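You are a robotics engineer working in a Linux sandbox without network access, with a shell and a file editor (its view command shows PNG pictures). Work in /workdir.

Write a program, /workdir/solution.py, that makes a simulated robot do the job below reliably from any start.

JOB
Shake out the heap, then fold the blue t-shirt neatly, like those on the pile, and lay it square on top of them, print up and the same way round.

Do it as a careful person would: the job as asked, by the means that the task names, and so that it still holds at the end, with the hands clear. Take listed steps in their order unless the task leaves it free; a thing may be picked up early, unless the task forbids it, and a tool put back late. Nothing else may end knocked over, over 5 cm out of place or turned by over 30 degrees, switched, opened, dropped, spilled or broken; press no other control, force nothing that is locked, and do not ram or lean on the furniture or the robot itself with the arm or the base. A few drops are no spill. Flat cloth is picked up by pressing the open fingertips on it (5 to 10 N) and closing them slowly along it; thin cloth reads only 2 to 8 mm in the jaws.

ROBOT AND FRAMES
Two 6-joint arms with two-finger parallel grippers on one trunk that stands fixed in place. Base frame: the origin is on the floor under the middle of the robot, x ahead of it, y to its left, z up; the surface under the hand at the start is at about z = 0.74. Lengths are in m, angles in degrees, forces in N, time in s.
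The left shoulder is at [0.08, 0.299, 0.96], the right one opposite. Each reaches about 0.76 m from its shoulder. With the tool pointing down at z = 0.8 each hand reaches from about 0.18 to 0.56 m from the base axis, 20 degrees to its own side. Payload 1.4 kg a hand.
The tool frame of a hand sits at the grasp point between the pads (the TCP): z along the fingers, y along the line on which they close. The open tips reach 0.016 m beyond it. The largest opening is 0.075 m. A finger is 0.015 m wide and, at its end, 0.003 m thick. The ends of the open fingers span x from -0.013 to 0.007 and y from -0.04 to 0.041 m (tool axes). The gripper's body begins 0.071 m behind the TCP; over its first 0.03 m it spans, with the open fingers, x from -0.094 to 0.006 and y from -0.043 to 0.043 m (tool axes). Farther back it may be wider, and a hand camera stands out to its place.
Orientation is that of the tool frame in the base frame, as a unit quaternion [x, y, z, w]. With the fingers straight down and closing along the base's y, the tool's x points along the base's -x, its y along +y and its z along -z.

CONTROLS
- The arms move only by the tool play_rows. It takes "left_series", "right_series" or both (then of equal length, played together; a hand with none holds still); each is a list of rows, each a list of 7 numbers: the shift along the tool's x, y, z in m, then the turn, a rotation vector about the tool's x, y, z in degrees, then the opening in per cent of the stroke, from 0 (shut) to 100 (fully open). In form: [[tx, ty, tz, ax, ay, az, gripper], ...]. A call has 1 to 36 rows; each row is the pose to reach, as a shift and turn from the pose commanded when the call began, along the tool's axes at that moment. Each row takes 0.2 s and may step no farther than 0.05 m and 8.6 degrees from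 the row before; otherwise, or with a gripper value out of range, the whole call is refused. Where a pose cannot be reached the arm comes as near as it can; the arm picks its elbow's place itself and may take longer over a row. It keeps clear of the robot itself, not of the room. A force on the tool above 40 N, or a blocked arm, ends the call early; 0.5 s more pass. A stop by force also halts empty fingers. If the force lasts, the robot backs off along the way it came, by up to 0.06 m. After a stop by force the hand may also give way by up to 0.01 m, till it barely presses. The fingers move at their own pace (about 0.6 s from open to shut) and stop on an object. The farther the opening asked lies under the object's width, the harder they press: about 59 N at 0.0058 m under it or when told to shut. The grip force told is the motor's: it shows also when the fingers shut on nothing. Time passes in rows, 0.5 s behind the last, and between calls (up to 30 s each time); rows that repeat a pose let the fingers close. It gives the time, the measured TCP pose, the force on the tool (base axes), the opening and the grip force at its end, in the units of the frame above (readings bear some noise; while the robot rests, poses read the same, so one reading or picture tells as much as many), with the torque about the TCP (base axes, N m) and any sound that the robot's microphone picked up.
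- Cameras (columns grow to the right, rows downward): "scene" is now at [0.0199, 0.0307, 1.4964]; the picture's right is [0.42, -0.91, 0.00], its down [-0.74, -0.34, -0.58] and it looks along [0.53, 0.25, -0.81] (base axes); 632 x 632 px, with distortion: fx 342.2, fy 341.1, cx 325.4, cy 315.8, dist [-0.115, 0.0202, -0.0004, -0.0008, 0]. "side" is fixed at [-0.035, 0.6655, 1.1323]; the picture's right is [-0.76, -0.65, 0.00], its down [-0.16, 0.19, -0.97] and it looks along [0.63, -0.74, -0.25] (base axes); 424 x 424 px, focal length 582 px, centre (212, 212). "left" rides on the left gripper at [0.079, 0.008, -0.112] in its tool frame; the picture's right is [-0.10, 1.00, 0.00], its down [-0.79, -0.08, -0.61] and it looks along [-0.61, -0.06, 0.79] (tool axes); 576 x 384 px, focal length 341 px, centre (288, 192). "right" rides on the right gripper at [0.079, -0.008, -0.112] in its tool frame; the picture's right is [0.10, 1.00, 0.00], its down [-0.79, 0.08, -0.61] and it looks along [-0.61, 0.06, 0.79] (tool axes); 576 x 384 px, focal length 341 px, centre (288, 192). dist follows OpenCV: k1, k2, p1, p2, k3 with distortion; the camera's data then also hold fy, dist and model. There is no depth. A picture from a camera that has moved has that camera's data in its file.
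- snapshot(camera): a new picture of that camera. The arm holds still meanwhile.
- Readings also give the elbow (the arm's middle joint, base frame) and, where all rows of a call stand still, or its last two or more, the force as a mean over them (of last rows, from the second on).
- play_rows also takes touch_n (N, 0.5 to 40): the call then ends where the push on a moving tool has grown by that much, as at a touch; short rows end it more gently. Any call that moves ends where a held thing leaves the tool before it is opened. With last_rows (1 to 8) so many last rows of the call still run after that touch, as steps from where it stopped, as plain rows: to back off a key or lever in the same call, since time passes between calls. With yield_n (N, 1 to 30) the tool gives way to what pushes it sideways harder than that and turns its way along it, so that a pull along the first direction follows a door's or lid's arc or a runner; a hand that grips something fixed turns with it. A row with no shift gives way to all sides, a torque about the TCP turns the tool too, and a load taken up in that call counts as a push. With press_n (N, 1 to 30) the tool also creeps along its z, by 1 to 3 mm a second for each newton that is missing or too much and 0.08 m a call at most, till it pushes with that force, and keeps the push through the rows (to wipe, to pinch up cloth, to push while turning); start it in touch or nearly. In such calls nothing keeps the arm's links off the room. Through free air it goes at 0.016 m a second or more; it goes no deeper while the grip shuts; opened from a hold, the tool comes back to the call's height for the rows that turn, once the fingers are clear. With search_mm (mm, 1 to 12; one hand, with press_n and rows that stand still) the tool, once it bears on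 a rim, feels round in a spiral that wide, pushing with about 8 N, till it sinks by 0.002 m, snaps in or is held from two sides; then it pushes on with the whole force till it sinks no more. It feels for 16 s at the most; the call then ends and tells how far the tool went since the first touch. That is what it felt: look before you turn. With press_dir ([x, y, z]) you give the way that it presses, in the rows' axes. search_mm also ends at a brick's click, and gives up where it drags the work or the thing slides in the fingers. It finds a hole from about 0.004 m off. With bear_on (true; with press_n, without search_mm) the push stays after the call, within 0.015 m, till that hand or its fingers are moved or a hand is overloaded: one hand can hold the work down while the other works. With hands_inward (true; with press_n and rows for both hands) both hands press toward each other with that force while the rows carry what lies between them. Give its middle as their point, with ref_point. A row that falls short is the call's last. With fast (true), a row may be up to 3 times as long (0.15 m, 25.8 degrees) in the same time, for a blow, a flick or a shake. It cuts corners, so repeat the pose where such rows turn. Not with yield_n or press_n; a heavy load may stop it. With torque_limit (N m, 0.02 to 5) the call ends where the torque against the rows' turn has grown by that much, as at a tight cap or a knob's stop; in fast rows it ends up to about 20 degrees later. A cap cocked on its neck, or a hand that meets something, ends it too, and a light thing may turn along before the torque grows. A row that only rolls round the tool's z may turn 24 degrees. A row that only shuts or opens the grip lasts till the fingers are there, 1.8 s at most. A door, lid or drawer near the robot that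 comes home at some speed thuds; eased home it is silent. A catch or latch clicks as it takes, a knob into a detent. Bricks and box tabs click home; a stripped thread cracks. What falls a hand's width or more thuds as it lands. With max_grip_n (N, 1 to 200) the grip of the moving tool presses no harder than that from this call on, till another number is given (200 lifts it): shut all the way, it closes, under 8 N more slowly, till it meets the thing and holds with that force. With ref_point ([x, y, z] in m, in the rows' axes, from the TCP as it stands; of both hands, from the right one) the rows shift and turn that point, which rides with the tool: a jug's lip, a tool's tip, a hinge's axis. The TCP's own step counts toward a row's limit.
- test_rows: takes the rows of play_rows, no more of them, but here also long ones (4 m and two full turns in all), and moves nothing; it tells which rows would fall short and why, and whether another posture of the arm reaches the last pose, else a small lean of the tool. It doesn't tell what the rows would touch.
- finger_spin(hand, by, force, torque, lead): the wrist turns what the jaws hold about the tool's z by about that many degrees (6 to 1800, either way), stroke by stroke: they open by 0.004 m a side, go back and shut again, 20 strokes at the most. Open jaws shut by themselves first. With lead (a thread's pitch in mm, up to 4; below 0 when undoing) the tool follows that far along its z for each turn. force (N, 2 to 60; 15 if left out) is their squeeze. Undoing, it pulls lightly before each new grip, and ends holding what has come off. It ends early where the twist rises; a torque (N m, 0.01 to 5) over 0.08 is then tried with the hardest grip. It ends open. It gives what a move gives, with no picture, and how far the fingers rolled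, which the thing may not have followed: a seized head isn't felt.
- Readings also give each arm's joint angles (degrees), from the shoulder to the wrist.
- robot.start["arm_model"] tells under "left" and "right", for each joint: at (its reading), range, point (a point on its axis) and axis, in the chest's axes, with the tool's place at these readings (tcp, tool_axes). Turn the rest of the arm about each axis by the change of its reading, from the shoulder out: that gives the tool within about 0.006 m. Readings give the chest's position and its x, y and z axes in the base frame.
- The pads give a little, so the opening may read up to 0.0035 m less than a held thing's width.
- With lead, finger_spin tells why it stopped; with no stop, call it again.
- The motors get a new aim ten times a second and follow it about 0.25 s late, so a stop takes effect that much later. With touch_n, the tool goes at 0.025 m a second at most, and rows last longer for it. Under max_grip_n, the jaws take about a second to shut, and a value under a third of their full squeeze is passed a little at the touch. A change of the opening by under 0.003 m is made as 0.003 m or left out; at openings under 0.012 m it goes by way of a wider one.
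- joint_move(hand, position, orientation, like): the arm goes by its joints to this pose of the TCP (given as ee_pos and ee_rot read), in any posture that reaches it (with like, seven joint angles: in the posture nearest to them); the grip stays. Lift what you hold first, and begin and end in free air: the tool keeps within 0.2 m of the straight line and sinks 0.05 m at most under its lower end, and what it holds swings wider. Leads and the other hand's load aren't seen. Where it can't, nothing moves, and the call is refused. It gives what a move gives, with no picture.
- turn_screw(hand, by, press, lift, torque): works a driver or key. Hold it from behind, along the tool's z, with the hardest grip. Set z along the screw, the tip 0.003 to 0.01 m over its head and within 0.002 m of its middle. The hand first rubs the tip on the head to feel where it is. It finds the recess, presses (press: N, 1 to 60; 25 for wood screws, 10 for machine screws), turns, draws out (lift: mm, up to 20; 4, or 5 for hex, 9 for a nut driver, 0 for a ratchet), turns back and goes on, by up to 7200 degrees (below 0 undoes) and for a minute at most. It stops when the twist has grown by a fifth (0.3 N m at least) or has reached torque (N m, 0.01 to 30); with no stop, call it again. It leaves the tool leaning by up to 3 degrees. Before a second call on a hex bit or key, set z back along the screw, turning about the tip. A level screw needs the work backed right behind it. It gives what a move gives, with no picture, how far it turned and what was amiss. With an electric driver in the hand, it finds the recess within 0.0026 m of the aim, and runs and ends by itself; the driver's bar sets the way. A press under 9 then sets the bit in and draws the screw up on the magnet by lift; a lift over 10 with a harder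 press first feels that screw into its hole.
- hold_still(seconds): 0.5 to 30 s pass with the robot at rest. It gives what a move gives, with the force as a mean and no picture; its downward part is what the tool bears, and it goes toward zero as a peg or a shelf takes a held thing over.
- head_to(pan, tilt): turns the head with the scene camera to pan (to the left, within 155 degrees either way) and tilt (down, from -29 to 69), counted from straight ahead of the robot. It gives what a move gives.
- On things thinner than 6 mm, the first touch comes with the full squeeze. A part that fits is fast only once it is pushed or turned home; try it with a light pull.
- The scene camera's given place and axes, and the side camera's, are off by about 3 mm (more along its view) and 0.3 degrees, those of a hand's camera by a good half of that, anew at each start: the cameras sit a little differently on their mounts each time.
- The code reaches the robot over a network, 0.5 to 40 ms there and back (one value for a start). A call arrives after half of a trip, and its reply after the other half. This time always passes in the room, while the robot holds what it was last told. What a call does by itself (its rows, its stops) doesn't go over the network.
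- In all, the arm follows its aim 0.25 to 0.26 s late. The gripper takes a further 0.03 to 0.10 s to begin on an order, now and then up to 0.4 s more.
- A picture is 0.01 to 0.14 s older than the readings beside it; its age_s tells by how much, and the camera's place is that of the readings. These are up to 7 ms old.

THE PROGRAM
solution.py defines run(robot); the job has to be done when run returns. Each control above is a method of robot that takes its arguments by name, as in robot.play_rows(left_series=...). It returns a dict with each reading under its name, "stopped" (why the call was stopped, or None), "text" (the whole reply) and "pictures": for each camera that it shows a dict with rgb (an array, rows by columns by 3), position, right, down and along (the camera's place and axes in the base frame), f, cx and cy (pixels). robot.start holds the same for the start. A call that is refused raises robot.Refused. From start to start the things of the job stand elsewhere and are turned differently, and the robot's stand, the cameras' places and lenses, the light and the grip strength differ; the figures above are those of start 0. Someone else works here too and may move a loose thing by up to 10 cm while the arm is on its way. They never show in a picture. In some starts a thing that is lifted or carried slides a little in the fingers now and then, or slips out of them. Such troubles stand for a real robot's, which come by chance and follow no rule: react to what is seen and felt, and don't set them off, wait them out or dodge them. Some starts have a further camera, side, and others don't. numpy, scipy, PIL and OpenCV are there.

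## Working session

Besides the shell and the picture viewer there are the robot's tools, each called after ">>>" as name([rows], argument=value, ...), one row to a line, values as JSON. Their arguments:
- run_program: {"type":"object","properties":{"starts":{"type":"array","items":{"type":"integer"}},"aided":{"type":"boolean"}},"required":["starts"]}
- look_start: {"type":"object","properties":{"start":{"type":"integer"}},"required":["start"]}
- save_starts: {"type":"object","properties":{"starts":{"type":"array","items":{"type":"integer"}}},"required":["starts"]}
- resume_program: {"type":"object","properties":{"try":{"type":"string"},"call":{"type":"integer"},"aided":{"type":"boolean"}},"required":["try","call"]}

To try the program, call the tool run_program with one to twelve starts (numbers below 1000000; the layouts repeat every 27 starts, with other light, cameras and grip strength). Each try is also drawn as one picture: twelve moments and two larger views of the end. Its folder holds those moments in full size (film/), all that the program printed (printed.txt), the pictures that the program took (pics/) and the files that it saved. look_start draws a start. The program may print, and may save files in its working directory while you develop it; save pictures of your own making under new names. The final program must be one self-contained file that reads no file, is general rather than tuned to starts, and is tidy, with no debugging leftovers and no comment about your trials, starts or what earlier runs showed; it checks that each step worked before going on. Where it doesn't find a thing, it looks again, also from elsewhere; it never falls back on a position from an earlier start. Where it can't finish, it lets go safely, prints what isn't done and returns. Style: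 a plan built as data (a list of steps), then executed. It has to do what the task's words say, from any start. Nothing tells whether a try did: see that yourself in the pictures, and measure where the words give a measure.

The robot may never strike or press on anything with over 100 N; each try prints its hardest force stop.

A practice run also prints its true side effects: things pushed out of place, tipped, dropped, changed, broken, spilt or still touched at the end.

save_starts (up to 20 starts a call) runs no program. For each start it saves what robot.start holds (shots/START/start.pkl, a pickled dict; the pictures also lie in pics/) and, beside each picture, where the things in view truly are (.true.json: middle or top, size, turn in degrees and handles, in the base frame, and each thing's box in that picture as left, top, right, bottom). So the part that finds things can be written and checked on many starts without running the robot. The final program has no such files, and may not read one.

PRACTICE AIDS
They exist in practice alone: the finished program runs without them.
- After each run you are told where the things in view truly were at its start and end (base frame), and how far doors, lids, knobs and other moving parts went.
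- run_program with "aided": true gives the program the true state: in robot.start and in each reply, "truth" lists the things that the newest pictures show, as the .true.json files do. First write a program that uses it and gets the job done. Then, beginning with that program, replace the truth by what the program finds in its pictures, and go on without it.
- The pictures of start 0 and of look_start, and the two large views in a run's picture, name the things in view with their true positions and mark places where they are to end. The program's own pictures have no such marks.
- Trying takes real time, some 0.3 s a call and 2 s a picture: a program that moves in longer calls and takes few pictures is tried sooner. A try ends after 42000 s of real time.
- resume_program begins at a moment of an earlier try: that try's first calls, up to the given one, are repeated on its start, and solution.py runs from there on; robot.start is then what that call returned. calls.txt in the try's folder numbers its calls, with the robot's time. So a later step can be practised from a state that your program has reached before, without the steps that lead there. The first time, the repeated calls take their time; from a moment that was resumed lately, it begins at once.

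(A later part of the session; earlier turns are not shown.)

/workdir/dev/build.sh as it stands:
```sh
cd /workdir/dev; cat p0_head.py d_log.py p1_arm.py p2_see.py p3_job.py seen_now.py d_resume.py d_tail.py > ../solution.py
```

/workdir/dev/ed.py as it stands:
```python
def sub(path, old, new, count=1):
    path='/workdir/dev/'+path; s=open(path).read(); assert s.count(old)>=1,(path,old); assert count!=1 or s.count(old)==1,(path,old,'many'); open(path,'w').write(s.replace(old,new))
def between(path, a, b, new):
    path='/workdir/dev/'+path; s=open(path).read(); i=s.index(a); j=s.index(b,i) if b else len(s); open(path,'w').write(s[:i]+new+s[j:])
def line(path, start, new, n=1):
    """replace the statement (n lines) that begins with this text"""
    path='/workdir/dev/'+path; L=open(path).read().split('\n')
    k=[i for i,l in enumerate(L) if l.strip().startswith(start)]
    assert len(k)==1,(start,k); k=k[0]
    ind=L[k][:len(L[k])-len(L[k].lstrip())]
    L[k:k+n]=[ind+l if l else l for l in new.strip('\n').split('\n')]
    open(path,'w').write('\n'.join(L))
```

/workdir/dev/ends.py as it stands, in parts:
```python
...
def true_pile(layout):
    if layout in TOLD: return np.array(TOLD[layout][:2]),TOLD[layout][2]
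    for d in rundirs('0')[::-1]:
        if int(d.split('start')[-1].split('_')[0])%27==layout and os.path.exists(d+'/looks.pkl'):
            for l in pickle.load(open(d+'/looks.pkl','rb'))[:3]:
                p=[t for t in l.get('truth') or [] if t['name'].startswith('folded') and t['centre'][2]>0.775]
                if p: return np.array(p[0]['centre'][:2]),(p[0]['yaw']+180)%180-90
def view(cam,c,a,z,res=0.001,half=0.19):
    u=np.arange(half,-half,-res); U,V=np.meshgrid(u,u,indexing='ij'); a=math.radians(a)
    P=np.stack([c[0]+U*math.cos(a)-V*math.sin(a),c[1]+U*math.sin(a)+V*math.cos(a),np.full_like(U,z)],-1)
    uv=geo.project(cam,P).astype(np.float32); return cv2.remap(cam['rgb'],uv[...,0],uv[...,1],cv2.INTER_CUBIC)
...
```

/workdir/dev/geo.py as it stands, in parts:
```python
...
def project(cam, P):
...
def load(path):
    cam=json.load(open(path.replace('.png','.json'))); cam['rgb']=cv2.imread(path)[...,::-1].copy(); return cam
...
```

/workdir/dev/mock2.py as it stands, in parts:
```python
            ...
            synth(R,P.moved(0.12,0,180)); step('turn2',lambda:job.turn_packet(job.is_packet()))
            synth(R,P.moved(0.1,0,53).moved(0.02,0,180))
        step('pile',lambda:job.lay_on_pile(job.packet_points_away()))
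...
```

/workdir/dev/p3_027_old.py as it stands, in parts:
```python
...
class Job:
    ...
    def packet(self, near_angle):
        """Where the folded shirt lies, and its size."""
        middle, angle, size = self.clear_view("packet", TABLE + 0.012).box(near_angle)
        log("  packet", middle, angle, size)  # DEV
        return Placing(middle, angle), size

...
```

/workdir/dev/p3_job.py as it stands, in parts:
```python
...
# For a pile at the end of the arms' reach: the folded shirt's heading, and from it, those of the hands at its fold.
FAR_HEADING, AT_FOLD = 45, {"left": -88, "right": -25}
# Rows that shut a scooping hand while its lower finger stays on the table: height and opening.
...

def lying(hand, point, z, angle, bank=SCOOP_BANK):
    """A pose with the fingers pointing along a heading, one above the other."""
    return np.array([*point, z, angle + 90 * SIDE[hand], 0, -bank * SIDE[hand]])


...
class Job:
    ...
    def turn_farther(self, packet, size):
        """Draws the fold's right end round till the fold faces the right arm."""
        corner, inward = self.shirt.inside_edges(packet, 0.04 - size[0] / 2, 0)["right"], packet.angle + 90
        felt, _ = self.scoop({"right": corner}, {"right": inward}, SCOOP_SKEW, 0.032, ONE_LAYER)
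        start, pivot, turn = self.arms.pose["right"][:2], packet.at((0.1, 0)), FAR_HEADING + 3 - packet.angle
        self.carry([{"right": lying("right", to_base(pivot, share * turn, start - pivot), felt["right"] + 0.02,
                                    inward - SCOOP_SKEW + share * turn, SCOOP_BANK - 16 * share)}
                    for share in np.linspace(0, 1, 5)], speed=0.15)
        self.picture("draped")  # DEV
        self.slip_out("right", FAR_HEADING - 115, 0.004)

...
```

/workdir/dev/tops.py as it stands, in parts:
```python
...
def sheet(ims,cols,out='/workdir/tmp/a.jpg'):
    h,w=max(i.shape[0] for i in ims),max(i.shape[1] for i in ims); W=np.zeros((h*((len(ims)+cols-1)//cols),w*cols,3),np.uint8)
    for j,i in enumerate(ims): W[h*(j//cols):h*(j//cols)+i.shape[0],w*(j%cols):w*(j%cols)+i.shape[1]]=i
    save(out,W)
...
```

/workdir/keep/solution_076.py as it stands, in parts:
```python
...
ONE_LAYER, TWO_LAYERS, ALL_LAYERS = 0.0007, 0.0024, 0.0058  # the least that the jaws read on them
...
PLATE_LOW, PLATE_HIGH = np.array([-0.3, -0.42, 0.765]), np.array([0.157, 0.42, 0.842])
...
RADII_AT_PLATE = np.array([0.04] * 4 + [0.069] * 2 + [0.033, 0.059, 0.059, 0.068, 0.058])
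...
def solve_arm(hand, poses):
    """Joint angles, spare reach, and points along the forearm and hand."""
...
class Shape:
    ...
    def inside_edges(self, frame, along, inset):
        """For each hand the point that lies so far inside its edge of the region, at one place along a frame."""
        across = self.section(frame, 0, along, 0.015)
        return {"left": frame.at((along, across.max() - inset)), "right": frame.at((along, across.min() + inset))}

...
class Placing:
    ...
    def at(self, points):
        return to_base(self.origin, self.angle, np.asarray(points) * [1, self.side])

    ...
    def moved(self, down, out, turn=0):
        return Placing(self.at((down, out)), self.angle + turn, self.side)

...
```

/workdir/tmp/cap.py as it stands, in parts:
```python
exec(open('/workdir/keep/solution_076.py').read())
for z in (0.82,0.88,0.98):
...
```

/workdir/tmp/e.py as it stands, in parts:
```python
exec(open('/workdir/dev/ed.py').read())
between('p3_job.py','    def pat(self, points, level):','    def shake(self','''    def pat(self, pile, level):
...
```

```bash
cd /workdir; tail -n +5 runs/077_start364/log.txt | cut -c1-220 | head -70; cat > dev/strip.py <<'E'
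import sys,glob,numpy as np,cv2
sys.path.insert(0,'/workdir/dev')
import geo
from tops import sheet
ims=[]
d='runs/'+sys.argv[1]; c=np.array([float(x) for x in sys.argv[2].split(',')]); k=float(sys.argv[3]); n=int(sys.argv[4])
for p in sorted(glob.glob(d+'/pics/*.png'))[-n:]:
    cam=geo.load(p); im=cam['rgb']
    if 'scene' in p:
        u,v=geo.project(cam,c); im=cv2.warpAffine(im,np.array([[k,0,195-k*u],[0,k,150-k*v]]),(390,300),flags=cv2.INTER_CUBIC)
    else: im=cv2.resize(im,(390,300))
    im=np.clip(im*(130/im.mean()),0,255).astype(np.uint8)
    cv2.putText(im,p.split('/')[-1],(4,14),0,0.5,(255,255,0),1); ims.append(im)
sheet(ims,4)
E
python3 dev/strip.py 077_start364 0.45,0.05,0.76 1.8 4
```

```text
  station 0.32400000000000007 -0.015999999999999792 97.0 [-0.008  0.03   0.102  0.086  0.05  -0.005  0.08   0.287  0.084  0.379  0.018  0.084  0.394  0.117  0.36   0.009  0.34   0.04   0.481]
  station 0.3640000000000001 0.4560000000000006 -72.0 [ 0.041  0.045 -0.001  0.114  0.053  0.052  0.144  0.071  0.393  0.01   0.022  0.065  0.152  0.003  0.453]
  station 0.3640000000000001 0.36800000000000055 -68.0 [ 0.071 -0.004  0.031  0.062  0.037  0.073  0.008  0.063 -0.004  0.441  0.049  0.328  0.379 -0.004]
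  pile (array([ 0.726, -0.14 ]), 44.640554587719045)
  #5 LOOK heap {'centre': [0.433, 0.12, 0.752], 'top_z': 0.774, 'own_corners': [[0.537, 0.166, 0.75], [0.521, 0.091, 0.753], [0.432, 0.142, 0.752], [0.459, 0.062, 0.754]], 'lies_open': 0.3, 'neck': [0.561, 0.088, 0.742]}
  packet [0.445 0.123] -4.274445512127979 [0.237 0.214] fill 0.93 out 0.006 [-0.038  0.001]
  packet [0.445 0.123] -4.274445512127979 [0.237 0.214] fill 0.93 out 0.006 [-0.038  0.001]
STEP turn it round t 178.6
  #6 t=182.3 real=1218 rows=6
      r [0.353 0.017 0.868] y-44 t0 b66 err=[-25 -16 -36] F=[ 0  0 -2] w=45.3
  #7 t=184.2 real=1220 rows=7
      r [0.353 0.017 0.766] y-44 t-6 b60 err=[-3 -1  7] F=[-3 -4  9] w=45.0
  #8 t=185.0 real=1220 rows=1
      r [0.353 0.017 0.759] y-44 t-6 b60 err=[-2  0 14] F=[-5 -6 11] w=45.0
  #9 t=186.6 real=1226 rows=13 STOP=stopped in row 6 (right hand): the force on the tool passed its limit at 40 N (the readings are from after the stop); the commanded pose is now the measured one
      r [0.355 0.045 0.758] y-44 t-6 b60 err=[10 -2 17] F=[ 1  3 -3] w=45.3
      TEXT ['stops so far: 1, the hardest at 40 N', 'stopped in row 6 (right hand): the force on the tool passed its limit at 40 N (the readings are from after the stop); the commanded pose is now the measured one']
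  #10 t=187.4 real=1233 rows=1
      r [0.365 0.044 0.781] y-45 t-5 b64 err=[-2 -3 -5] F=[ 1  2 -7] w=45.3
      TEXT ['stops so far: 1, the hardest at 40 N']
  #11 t=188.1 real=1238 rows=1
      r [0.365 0.044 0.787] y-45 t-5 b64 err=[-2 -3 -4] F=[ 1  2 -6] w=45.3
      TEXT ['stops so far: 1, the hardest at 40 N']
  #12 t=190.0 real=1256 rows=6
      r [ 0.36  -0.026  0.842] y-45 t-5 b64 err=[11  2 11] F=[1 2 1] w=22.3
      TEXT ['stops so far: 1, the hardest at 40 N']
TROUBLE stopped in row 6 (right hand): the force on the tool passed its limit at 40 N (the readings are from after the stop); the commanded pose is now the measured one
  #13 t=192.4 real=1258 rows=7
      r [ 0.17  -0.55   0.965] y-60 t5 b0 err=[1 2 7] F=[-3  6 -4] w=38.4
      TEXT ['stops so far: 1, the hardest at 40 N']
  #14 joint_move 193.2
  #15 LOOK packet {'centre': [0.433, 0.119, 0.752], 'top_z': 0.774, 'own_corners': [[0.537, 0.166, 0.75], [0.521, 0.091, 0.753], [0.432, 0.142, 0.752], [0.459, 0.061, 0.754]], 'lies_open': 0.3, 'neck': [0.561, 0.088, 0.7
  packet [0.446 0.123] -3.9508649430718776 [0.238 0.214] fill 0.93 out 0.006 [-0.038  0.001]
  packet [0.446 0.123] -3.9508649430718776 [0.238 0.214] fill 0.93 out 0.006 [-0.038  0.001]
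STEP turn it round t 193.2
  #16 t=196.0 real=1262 rows=6
      r [0.354 0.015 0.868] y-44 t0 b66 err=[-5 -2 -2] F=[-2 -3  5] w=45.9
      TEXT ['stops so far: 1, the hardest at 40 N']
  #17 t=198.0 real=1264 rows=7
      r [0.354 0.015 0.766] y-44 t-6 b60 err=[-4 -1  8] F=[-5 -8 13] w=45.9
      TEXT ['stops so far: 1, the hardest at 40 N']
  #18 t=198.7 real=1265 rows=1
      r [0.354 0.015 0.759] y-44 t-6 b60 err=[-2  1 15] F=[-6 -5 11] w=45.6
      TEXT ['stops so far: 1, the hardest at 40 N']
  #19 t=200.2 real=1266 rows=13 STOP=stopped in row 5 (right hand): the force on the tool passed its limit at 40 N (the readings are from after the stop); the commanded pose is now the measured one
      r [0.355 0.036 0.758] y-44 t-6 b60 err=[ 7 -1 17] F=[ 0  1 -4] w=45.9
      TEXT ['stops so far: 2, the hardest at 40 N', 'stopped in row 5 (right hand): the force on the tool passed its limit at 40 N (the readings are from after the stop); the commanded pose is now the measured one']
  #20 t=200.9 real=1267 rows=1
      r [0.362 0.034 0.782] y-44 t-6 b64 err=[-1 -2 -5] F=[ 2  1 -6] w=45.9
      TEXT ['stops so far: 2, the hardest at 40 N']
  #21 t=201.6 real=1268 rows=1
      r [0.362 0.034 0.787] y-44 t-6 b64 err=[-1 -2 -5] F=[ 2  2 -6] w=45.9
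      TEXT ['stops so far: 2, the hardest at 40 N']
  #22 t=203.6 real=1275 rows=6
      r [ 0.357 -0.036  0.842] y-44 t-6 b64 err=[9 2 9] F=[ 2  3 -2] w=22.9
      TEXT ['stops so far: 2, the hardest at 40 N']
TROUBLE stopped in row 5 (right hand): the force on the tool passed its limit at 40 N (the readings are from after the stop); the commanded pose is now the measured one
  #23 t=205.6 real=1277 rows=7
      r [ 0.17  -0.55   0.965] y-60 t5 b0 err=[18  1 11] F=[ 0  1 -3] w=37.8
      TEXT ['stops so far: 2, the hardest at 40 N']
  #24 joint_move 206.3
  #25 LOOK packet {'centre': [0.433, 0.119, 0.752], 'top_z': 0.774, 'own_corners': [[0.537, 0.166, 0.75], [0.521, 0.091, 0.753], [0.432, 0.142, 0.752], [0.459, 0.061, 0.754]], 'lies_open': 0.3, 'neck': [0.561, 0.088, 0.7
  packet [0.446 0.123] -4.038795663529272 [0.238 0.214] fill 0.93 out 0.006 [-0.038  0.002]
  packet [0.446 0.123] -4.038795663529272 [0.238 0.214] fill 0.93 out 0.006 [-0.038  0.002]
STEP turn it round t 206.3
  #26 t=208.5 real=1281 rows=6
      r [0.354 0.015 0.868] y-44 t0 b66 err=[-27 -17 -37] F=[-1  1 -3] w=44.0
      TEXT ['stops so far: 2, the hardest at 40 N']
  #27 t=210.4 real=1282 rows=7
      r [0.354 0.015 0.766] y-44 t-6 b60 err=[-3 -1  7] F=[-3 -1  7] w=43.7
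```

View /workdir/tmp/a.jpg

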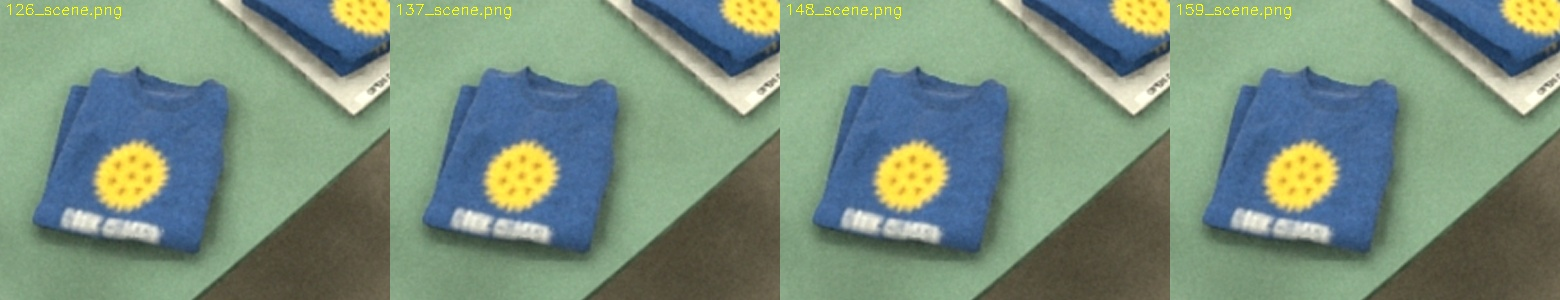

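```bash
cd /workdir && python3 - <<'E'
exec(open('/workdir/dev/ed.py').read())
f='p3_job.py'
sub(f,'inside_edges(packet, 0.04 - size[0] / 2, 0)["right"], packet.angle + 90','inside_edges(packet, -0.01, 0)["right"], packet.angle + 90')
sub(f,'packet.at((0.1, 0)), FAR_HEADING + 3','packet.at((0.035, 0.075)), FAR_HEADING + 3')
sub(f,'SCOOP_SKEW, 0.032, ONE_LAYER)','SCOOP_SKEW, 0.04, TWO_LAYERS)')
sub(f,'SCOOP_BANK - 16 * share)','SCOOP_BANK)')
sub(f,'FAR_HEADING, AT_FOLD = 45,','FAR_HEADING, AT_FOLD = 40,')
s=open('/workdir/dev/mock2.py').read()
s=s.replace("P.moved(0.1,0,53).moved(0.02,0,180)","P.moved(0.035,0.075,48).moved(0.085,-0.075,180)")
open('/workdir/dev/mock2.py','w').write(s)
exec(open('/workdir/keep/solution_076.py').read())
for p,h in (((0.353,0.017),46),((0.428,0.02),46),((0.48,0.02),46)):
    j,sp,pts=solve_arm('right',lying('right',np.array(p),0.758,h)[None]); print(j.round(),(np.linalg.norm(pts-np.clip(pts,PLATE_LOW,PLATE_HIGH),axis=-1)-RADII_AT_PLATE).round(3))
E
sh dev/build.sh; DX=-0.014 DY=-0.04 python3 dev/mock2.py 13 turn2 pile 2>&1 | cut -c1-260 | sed 's/.*half ok/../'; python3 dev/mock2.py 15,23 turn2 pile 2>&1 | cut -c1-260 | sed 's/.*half ok/../'
```

```text
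[[ 39.  55. 147. -88.  97.  87.]] [[ 0.244  0.183  0.123  0.066 -0.006  0.043  0.153  0.113  0.1    0.067
  -0.   ]]
[[ 31.  54. 133. -72. 104.  84.]] [[0.251 0.197 0.147 0.109 0.062 0.118 0.228 0.188 0.175 0.142 0.075]]
[[ 27.  56. 121. -63. 107.  82.]] [[0.249 0.203 0.166 0.143 0.112 0.17  0.28  0.24  0.227 0.194 0.127]]
.. 23s cpu0.3 d0 a30 g35 | turn ok 19s cpu0.1 d0 a15 g35 | turn2 ok 20s cpu0.1 d0 a18 g35 | 
    r [ 0.55  0.06  0.72  3.    0.   66.  ] [  0.   0.   0.   0.  12. -12.] 0.470
    r [ 0.56  0.04  0.73  3.   12.   54.  ] [ 0.  0.  0. -6.  0. -6.] 0.463
    r [ 0.56  0.01  0.74  3.   12.   54.  ] [  0.   0.   0.  -6.  12. -12.] 0.451
pile ok 34s cpu0.4 d0 a10 g35 | 
    l [  0.4    0.12   0.72  41.8    0.   -76.  ] [ 0.  0.  0. -6. -6.  6.] 0.063
LAYOUT 13 flat [0.36 0.46] -72.0 down [0.43 0.44] -68.0 strip [0.36 0.38] -68.0 pile [ 0.72 -0.14] 45
.. 23s cpu0.3 d0 a30 g35 | turn ok 19s cpu0.1 d15 a18 g35 | turn2 ok 19s cpu0.1 d0 a8 g35 | 
    r [ 0.56  0.1   0.72  3.    0.   66.  ] [ 0.  0.  0. -6.  6.  0.] 0.487
    r [ 0.58  0.05  0.74 -3.    6.   66.  ] [ 0.  0.  0. -6.  0. -6.] 0.484
pile ok 34s cpu0.4 d15 a8 g32 | 
    l [  0.42   0.16   0.72  41.8    0.   -76.  ] [ 0.  0.  0. -6.  0.  6.] 0.062
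    r [  0.81  -0.12   0.94 -76.26   0.    76.  ] [0.    0.    0.015 0.    0.    0.   ] 0.032
LAYOUT 15 flat [0.36 0.46] -72.0 down [0.44 0.43] -70.0 strip [0.36 0.37] -70.0 pile [ 0.74 -0.15] 58
.. 23s cpu0.5 d6 a30 g35 | turn ok 19s cpu0.2 d15 a17 g35 | turn2 ok 20s cpu0.2 d0 a21 g35 | 
    r [ 0.53  0.09  0.72 -9.75  0.   66.  ] [ 0.  0.  0. -6.  6. -6.] 0.442
    r [ 0.56  0.1   0.72  3.    0.   66.  ] [  0.   0.   0. -12.  12. -12.] 0.447
    r [ 0.57  0.08  0.73 -9.   12.   54.  ] [ 0.  0.  0. -6.  6.  0.] 0.436
    r [ 0.58  0.05  0.74 -9.   12.   54.  ] [  0.   0.   0.  -6.   6. -18.] 0.434
pile ok 34s cpu0.6 d0 a8 g34 | 
    l [  0.42   0.16   0.72  41.8    0.   -76.  ] [ 0.  0.  0. -6.  0.  6.] 0.062
LAYOUT 23 flat [0.36 0.46] -72.0 down [0.43 0.45] -68.0 strip [0.36 0.38] -68.0 pile [ 0.73 -0.09] 36
```

>>> resume_program(try="076_start364", call=96, aided=true)

```text
start 364: the program ran to its end; ended at 229 s after 41 calls; force stops 0; side effects: none; picture: runs/078_start364/film.png
truly, at the start (base frame, m): blue t-shirt middle [0.383, 0.284, 0.777], its own corners (two of the hem, then the upper outer ends) [[0.423, 0.341, 0.742], [0.412, 0.288, 0.742], [0.312, 0.199, 0.741], [0.348, 0.339, 0.745]], the middle of its top edge [0.355, 0.265, 0.797], 17% lying open; shirt board middle [0.71, -0.143, 0.746], turned -46.0 degrees; folded blue t-shirt middle [0.71, -0.136, 0.762], turned -47.0 degrees; folded blue t-shirt middle [0.719, -0.136, 0.783], turned -44.0 degrees
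truly, at the end (base frame, m): blue t-shirt middle [0.709, -0.135, 0.807], its own corners (two of the hem, then the upper outer ends) [[0.703, -0.01, 0.799], [0.749, -0.08, 0.81], [0.708, -0.116, 0.803], [0.777, -0.078, 0.81]], the middle of its top edge [0.812, -0.061, 0.794], 29% lying open
177 s: find the pile and the shirt
179 s: turn it round
198 s: lay it on the pile
229 s: bring the shirt in front of the robot
```

```bash
cd /workdir; tail -n +9 runs/078_start364/log.txt | cut -c1-240 | head -120; python3 dev/strip.py 078_start364 0.6,0.0,0.8 1.8 9
```

```text
  #5 LOOK heap {'centre': [0.433, 0.12, 0.752], 'top_z': 0.774, 'own_corners': [[0.537, 0.166, 0.75], [0.521, 0.091, 0.753], [0.432, 0.142, 0.752], [0.459, 0.062, 0.754]], 'lies_open': 0.3, 'neck': [0.561, 0.088, 0.742]}
  packet [0.446 0.123] -4.365629558923668 [0.238 0.214] fill 0.93 out 0.006 [-0.038  0.001]
  packet [0.446 0.123] -4.365629558923668 [0.238 0.214] fill 0.93 out 0.006 [-0.038  0.001]
STEP turn it round t 178.6
  #6 t=183.1 real=7 rows=7
      r [0.421 0.001 0.868] y-44 t0 b66 err=[-6 -2 -3] F=[-4 -3  4] w=45.3
  #7 t=185.0 real=8 rows=7
      r [0.421 0.001 0.766] y-44 t0 b66 err=[-4  0  9] F=[-4 -3  8] w=45.0
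  #8 t=185.7 real=9 rows=1
      r [0.421 0.001 0.759] y-44 t0 b66 err=[-2  1 16] F=[-4 -3  8] w=45.0
  #9 t=189.4 real=41 rows=13
      r [0.425 0.057 0.75 ] y-44 t0 b66 err=[ 4  1 13] F=[-2 -3  7] w=5.9
  #10 t=191.8 real=74 rows=9
      r [0.547 0.057 0.772] y-3 t0 b60 err=[15  5 15] F=[-9 -2  3] w=5.6
  #11 LOOK draped {'centre': [0.515, 0.108, 0.755], 'top_z': 0.797, 'own_corners': [[0.564, 0.211, 0.749], [0.599, 0.143, 0.752], [0.498, 0.126, 0.753], [0.572, 0.083, 0.765]], 'lies_open': 0.28, 'neck': [0.633, 0.166, 0.742]}
  #12 t=192.6 real=86 rows=1
      r [0.547 0.057 0.791] y-3 t0 b60 err=[  1  -1 -13] F=[ 1  1 -1] w=5.6
  #13 t=193.3 real=94 rows=1
      r [0.547 0.057 0.806] y-3 t0 b60 err=[  1   0 -20] F=[11  5 -4] w=5.6
  #14 t=194.0 real=103 rows=1
      r [0.547 0.057 0.813] y-3 t0 b60 err=[  0  -1 -21] F=[12  5 -5] w=5.6
  #15 t=196.0 real=123 rows=6
      r [ 0.565 -0.011  0.868] y-3 t0 b60 err=[  5  -1 -24] F=[ 2  0 -3] w=22.6
  #16 t=198.4 real=128 rows=8
      r [ 0.17  -0.55   0.965] y-60 t5 b0 err=[ 4  2 -1] F=[-2  6 -4] w=37.5
  #17 LOOK packet {'centre': [0.508, 0.105, 0.753], 'top_z': 0.777, 'own_corners': [[0.563, 0.205, 0.75], [0.593, 0.135, 0.751], [0.492, 0.125, 0.752], [0.565, 0.076, 0.754]], 'lies_open': 0.29, 'neck': [0.629, 0.157, 0.742]}
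  packet [0.519 0.114] 34.19563971318331 [0.234 0.222] fill 0.92 out 0.004 [-0.04 -0.  ]
STEP lay it on the pile t 198.4
  #18 t=200.7 real=131 rows=7
      l [0.377 0.176 0.861] y36 t0 b-66 err=[-14   5 -17] F=[ 1  1 -1] w=43.7
      r [0.42  0.029 0.868] y-81 t-6 b66 err=[-18  -2 -22] F=[0 0 0] w=43.7
  #19 t=202.8 real=133 rows=8
      l [0.377 0.176 0.759] y36 t0 b-66 err=[-1  2  0] F=[-1  1  4] w=43.7
      r [0.42  0.029 0.766] y-75 t0 b66 err=[-2  2  8] F=[-4 -4  7] w=43.7
  #20 t=203.6 real=134 rows=1
      l [0.377 0.176 0.752] y36 t0 b-66 err=[-1  1  1] F=[-1  1  4] w=43.4
      r [0.42  0.029 0.759] y-75 t-6 b66 err=[ 2  3 15] F=[-1  0  5] w=43.4
  #21 t=204.3 real=135 rows=1
      l [0.377 0.176 0.745] y36 t0 b-66 err=[0 0 8] F=[-2  2  7] w=43.4
  #22 t=208.1 real=175 rows=14
      l [0.406 0.136 0.728] y36 t0 b-66 err=[ 3  1 12] F=[-2  3  9] w=3.4
      r [0.469 0.037 0.749] y-81 t0 b66 err=[ 1  3 12] F=[-3 -2  6] w=8.1
  #23 t=209.0 real=191 rows=2
      l [0.403 0.141 0.746] y36 t0 b-66 err=[ 1 -2 -2] F=[ 2 -2 -6] w=3.4
      r [0.473 0.032 0.767] y-81 t0 b66 err=[-2  4 -2] F=[ 0  4 -6] w=8.1
  #24 LOOK scooped {'centre': [0.51, 0.102, 0.752], 'top_z': 0.773, 'own_corners': [[0.555, 0.208, 0.75], [0.591, 0.139, 0.752], [0.493, 0.121, 0.752], [0.569, 0.078, 0.754]], 'lies_open': 0.28, 'neck': [0.625, 0.163, 0.742]}
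  held {'left': array([-0.081,  0.086]), 'right': array([-0.083, -0.037])} {'left': 0.7298740313134264, 'right': 0.7511464353794128} 0.19944982769148256
  #25 t=211.8 real=234 rows=11
      l [0.511 0.212 1.012] y36 t0 b-76 err=[ 4 -2 -9] F=[ 0 -1 -3] w=3.4
      r [0.578 0.109 1.034] y-81 t0 b76 err=[ -1   3 -13] F=[-2  0 -3] w=8.1
  #26 t=214.6 real=270 rows=11
      l [ 0.736 -0.009  1.012] y59 t0 b-76 err=[-7 -1  9] F=[-16   7  -2] w=3.4
      r [ 0.786 -0.108  1.034] y-75 t0 b76 err=[-3  1  6] F=[-16  -2  -2] w=8.1
  #27 LOOK hanging {'centre': [0.78, -0.056, 0.957], 'top_z': 1.041, 'own_corners': [[0.733, 0.015, 0.867], [0.782, -0.048, 0.86], [0.772, -0.032, 0.961], [0.799, -0.059, 0.877]], 'lies_open': 0.12, 'neck': [0.802, -0.058, 0.844]}
  #28 LOOK hanging {'centre': [0.781, -0.056, 0.957], 'top_z': 1.041, 'own_corners': [[0.734, 0.015, 0.867], [0.783, -0.048, 0.86], [0.773, -0.031, 0.961], [0.799, -0.058, 0.877]], 'lies_open': 0.12, 'neck': [0.801, -0.058, 0.844]}
  #29 t=217.6 real=314 rows=12 gap=0.052
      l [ 0.608 -0.136  0.813] y47 t0 b-76 err=[ 2 -1 11] F=[ 2 -1  2] w=3.4
      r [ 0.693 -0.225  0.834] y-70 t0 b76 err=[2 2 1] F=[3 0 1] w=8.1
  #30 t=218.3 real=325 rows=1
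      l [ 0.606 -0.134  0.813] y47 t0 b-76 err=[ 3 -1 10] F=[ 2 -1  1] w=3.4
      r [ 0.691 -0.227  0.834] y-70 t0 b76 err=[3 5 4] F=[3 0 2] w=8.1
  #31 t=219.2 real=340 rows=2
      l [ 0.606 -0.134  0.788] y47 t0 b-76 err=[ 1  0 14] F=[-8  4  5] w=3.4
      r [ 0.691 -0.227  0.809] y-70 t0 b76 err=[-2  5  6] F=[-6  1  4] w=8.1
  #32 t=219.9 real=354 rows=1
      l [ 0.606 -0.134  0.781] y47 t0 b-76 err=[ 2 -1 19] F=[-8  6  7] w=3.4
      r [ 0.691 -0.227  0.802] y-70 t0 b76 err=[-1  4 12] F=[-7  2  6] w=8.1
  #33 LOOK placed held {'centre': [0.71, -0.135, 0.806], 'top_z': 0.829, 'own_corners': [[0.702, -0.009, 0.799], [0.749, -0.08, 0.811], [0.708, -0.116, 0.803], [0.776, -0.078, 0.811]], 'lies_open': 0.29, 'neck': [0.811, -0.061, 0.794]}
  #34 t=220.7 real=369 rows=1
      r [ 0.691 -0.227  0.827] y-70 t0 b76 err=[ 0  5 -9] F=[ 5  0 -5] w=8.1
  #35 t=221.4 real=383 rows=1
      r [ 0.691 -0.227  0.837] y-70 t0 b76 err=[  0   4 -10] F=[ 7  0 -5] w=8.1
  #36 t=223.7 real=423 rows=6
      r [ 0.625 -0.251  0.892] y-70 t0 b76 err=[ 5  0 -4] F=[ 4  0 -1] w=22.0
  #37 t=224.4 real=434 rows=1
      l [ 0.606 -0.134  0.812] y47 t0 b-76 err=[ 2  0 -7] F=[ 7 -3 -6] w=3.4
  #38 t=225.2 real=445 rows=1
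      l [ 0.606 -0.134  0.821] y47 t0 b-76 err=[  0   1 -11] F=[ 8 -4 -6] w=3.4
  #39 t=227.1 real=466 rows=6
      l [ 0.555 -0.086  0.876] y47 t0 b-76 err=[  2  -3 -11] F=[ 5 -4 -2] w=22.6
  #40 t=229.2 real=468 rows=8
      l [0.17  0.55  0.965] y60 t5 b0 err=[15  1 -4] F=[-1 -2 -4] w=37.5
      r [ 0.17  -0.55   0.965] y-60 t5 b0 err=[15  3 -4] F=[-2  4 -3] w=36.9
  #41 LOOK final {'centre': [0.709, -0.135, 0.807], 'top_z': 0.83, 'own_corners': [[0.703, -0.01, 0.799], [0.749, -0.08, 0.81], [0.708, -0.116, 0.803], [0.777, -0.078, 0.81]], 'lies_open': 0.29, 'neck': [0.812, -0.061, 0.794]}
  stack overhang 0.053 sun 0.0068 added 0.0081 [ 0.001 -0.   ]
STEP bring the shirt in front of the robot t 229.2
  grips {'right': array([ 0.658, -0.135])} {'right': array([ 0.643, -0.134,  0.776, 15.4  , 29.   ,  0.   ])} 0.489
TIME UP
END 229.2
```

View /workdir/tmp/a.jpg

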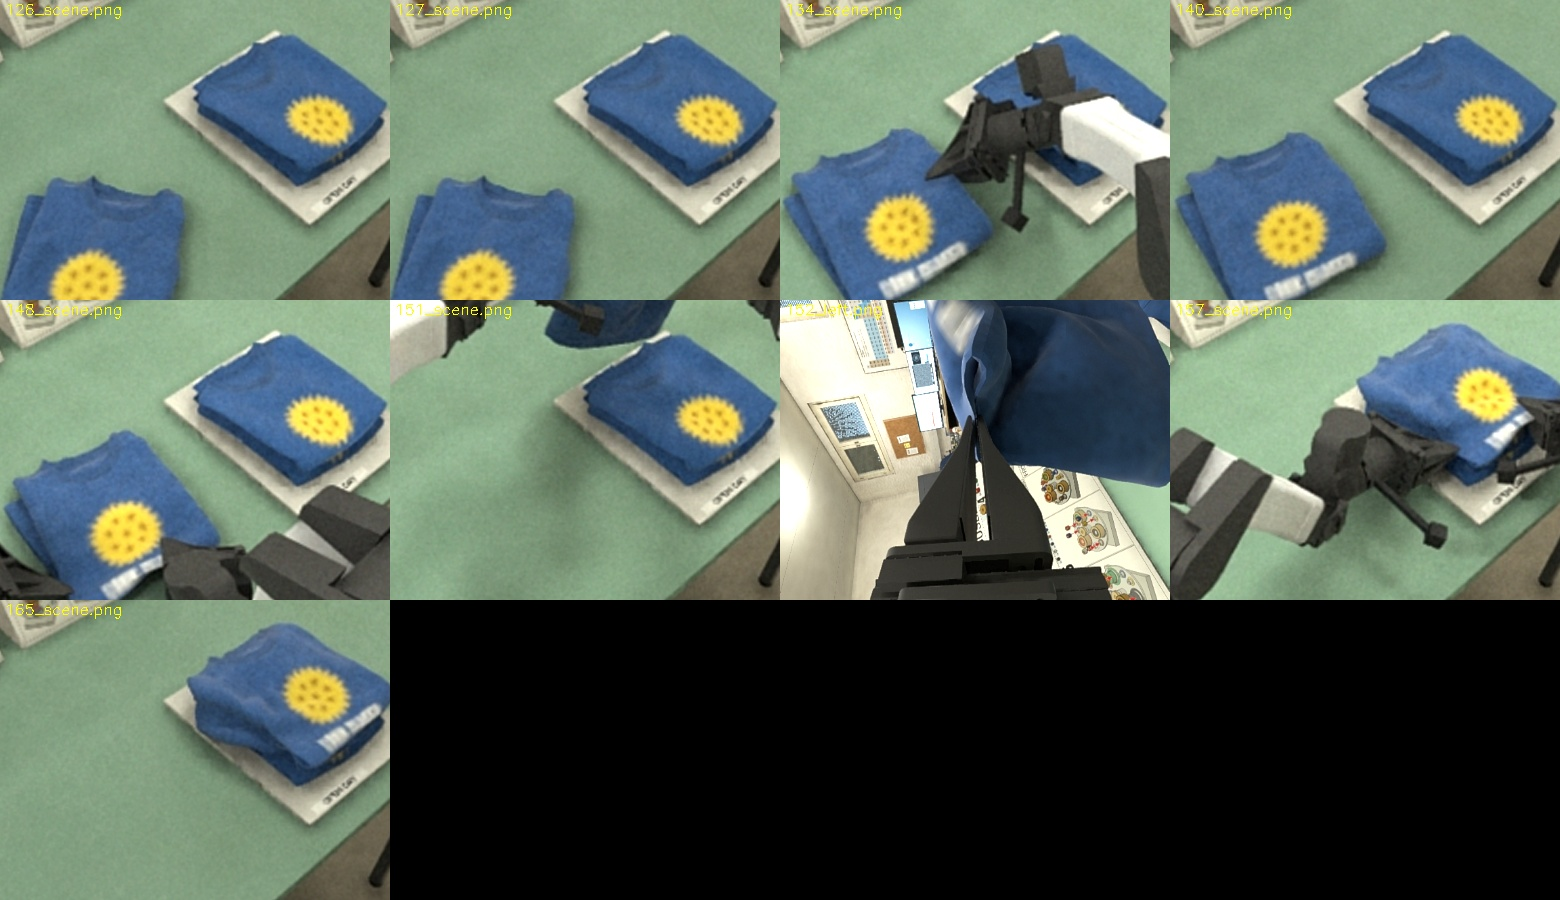

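```bash
cd /workdir && cat > dev/close.py <<'E'
import sys,glob,numpy as np,cv2
sys.path.insert(0,'/workdir/dev')
import geo
from ends import true_pile,view
from tops import sheet
ims=[]
d='runs/'+sys.argv[1]; c,a=true_pile(int(d.split('start')[-1])%27)
P=sorted(glob.glob(d+'/pics/*.png'))
def crop(p,at,k):
    cam=geo.load(p); u,v=geo.project(cam,np.array(at)); return cv2.warpAffine(cam['rgb'],np.array([[k,0,250-k*u],[0,k,220-k*v]]),(500,440),flags=cv2.INTER_CUBIC)
S=[p for p in P if 'scene' in p]
for arg in sys.argv[2:]:
    kind,i=arg[0],int(arg[1:])
    if kind=='t': im=crop(S[-i],(0.49,0.11,0.76),3)
    if kind=='p': im=crop(S[-i],(*c,0.81),3.6)
    if kind=='a': im=crop(S[-i],(0.76,-0.06,0.92),2.5)
    if kind=='v':
        im=view(geo.load(S[-i]),c,a,0.81); cv2.rectangle(im,(190-107,190-122),(190+107,190+122),(0,255,0),1); im=cv2.copyMakeBorder(cv2.resize(im,(440,440)),0,0,30,30,0)
    if kind=='h': im=cv2.resize(geo.load([p for p in P if 'scene' not in p][-i])['rgb'][:,70:506],(500,440))
    im=(255*(im/255.)**0.7).astype(np.uint8); cv2.putText(im,arg,(4,14),0,0.5,(255,255,0),1); ims.append(im)
sheet(ims,3)
E
python3 dev/close.py 078_start364 t5 t4 a3 h1 p1 v1
```

```text
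(no output)
```

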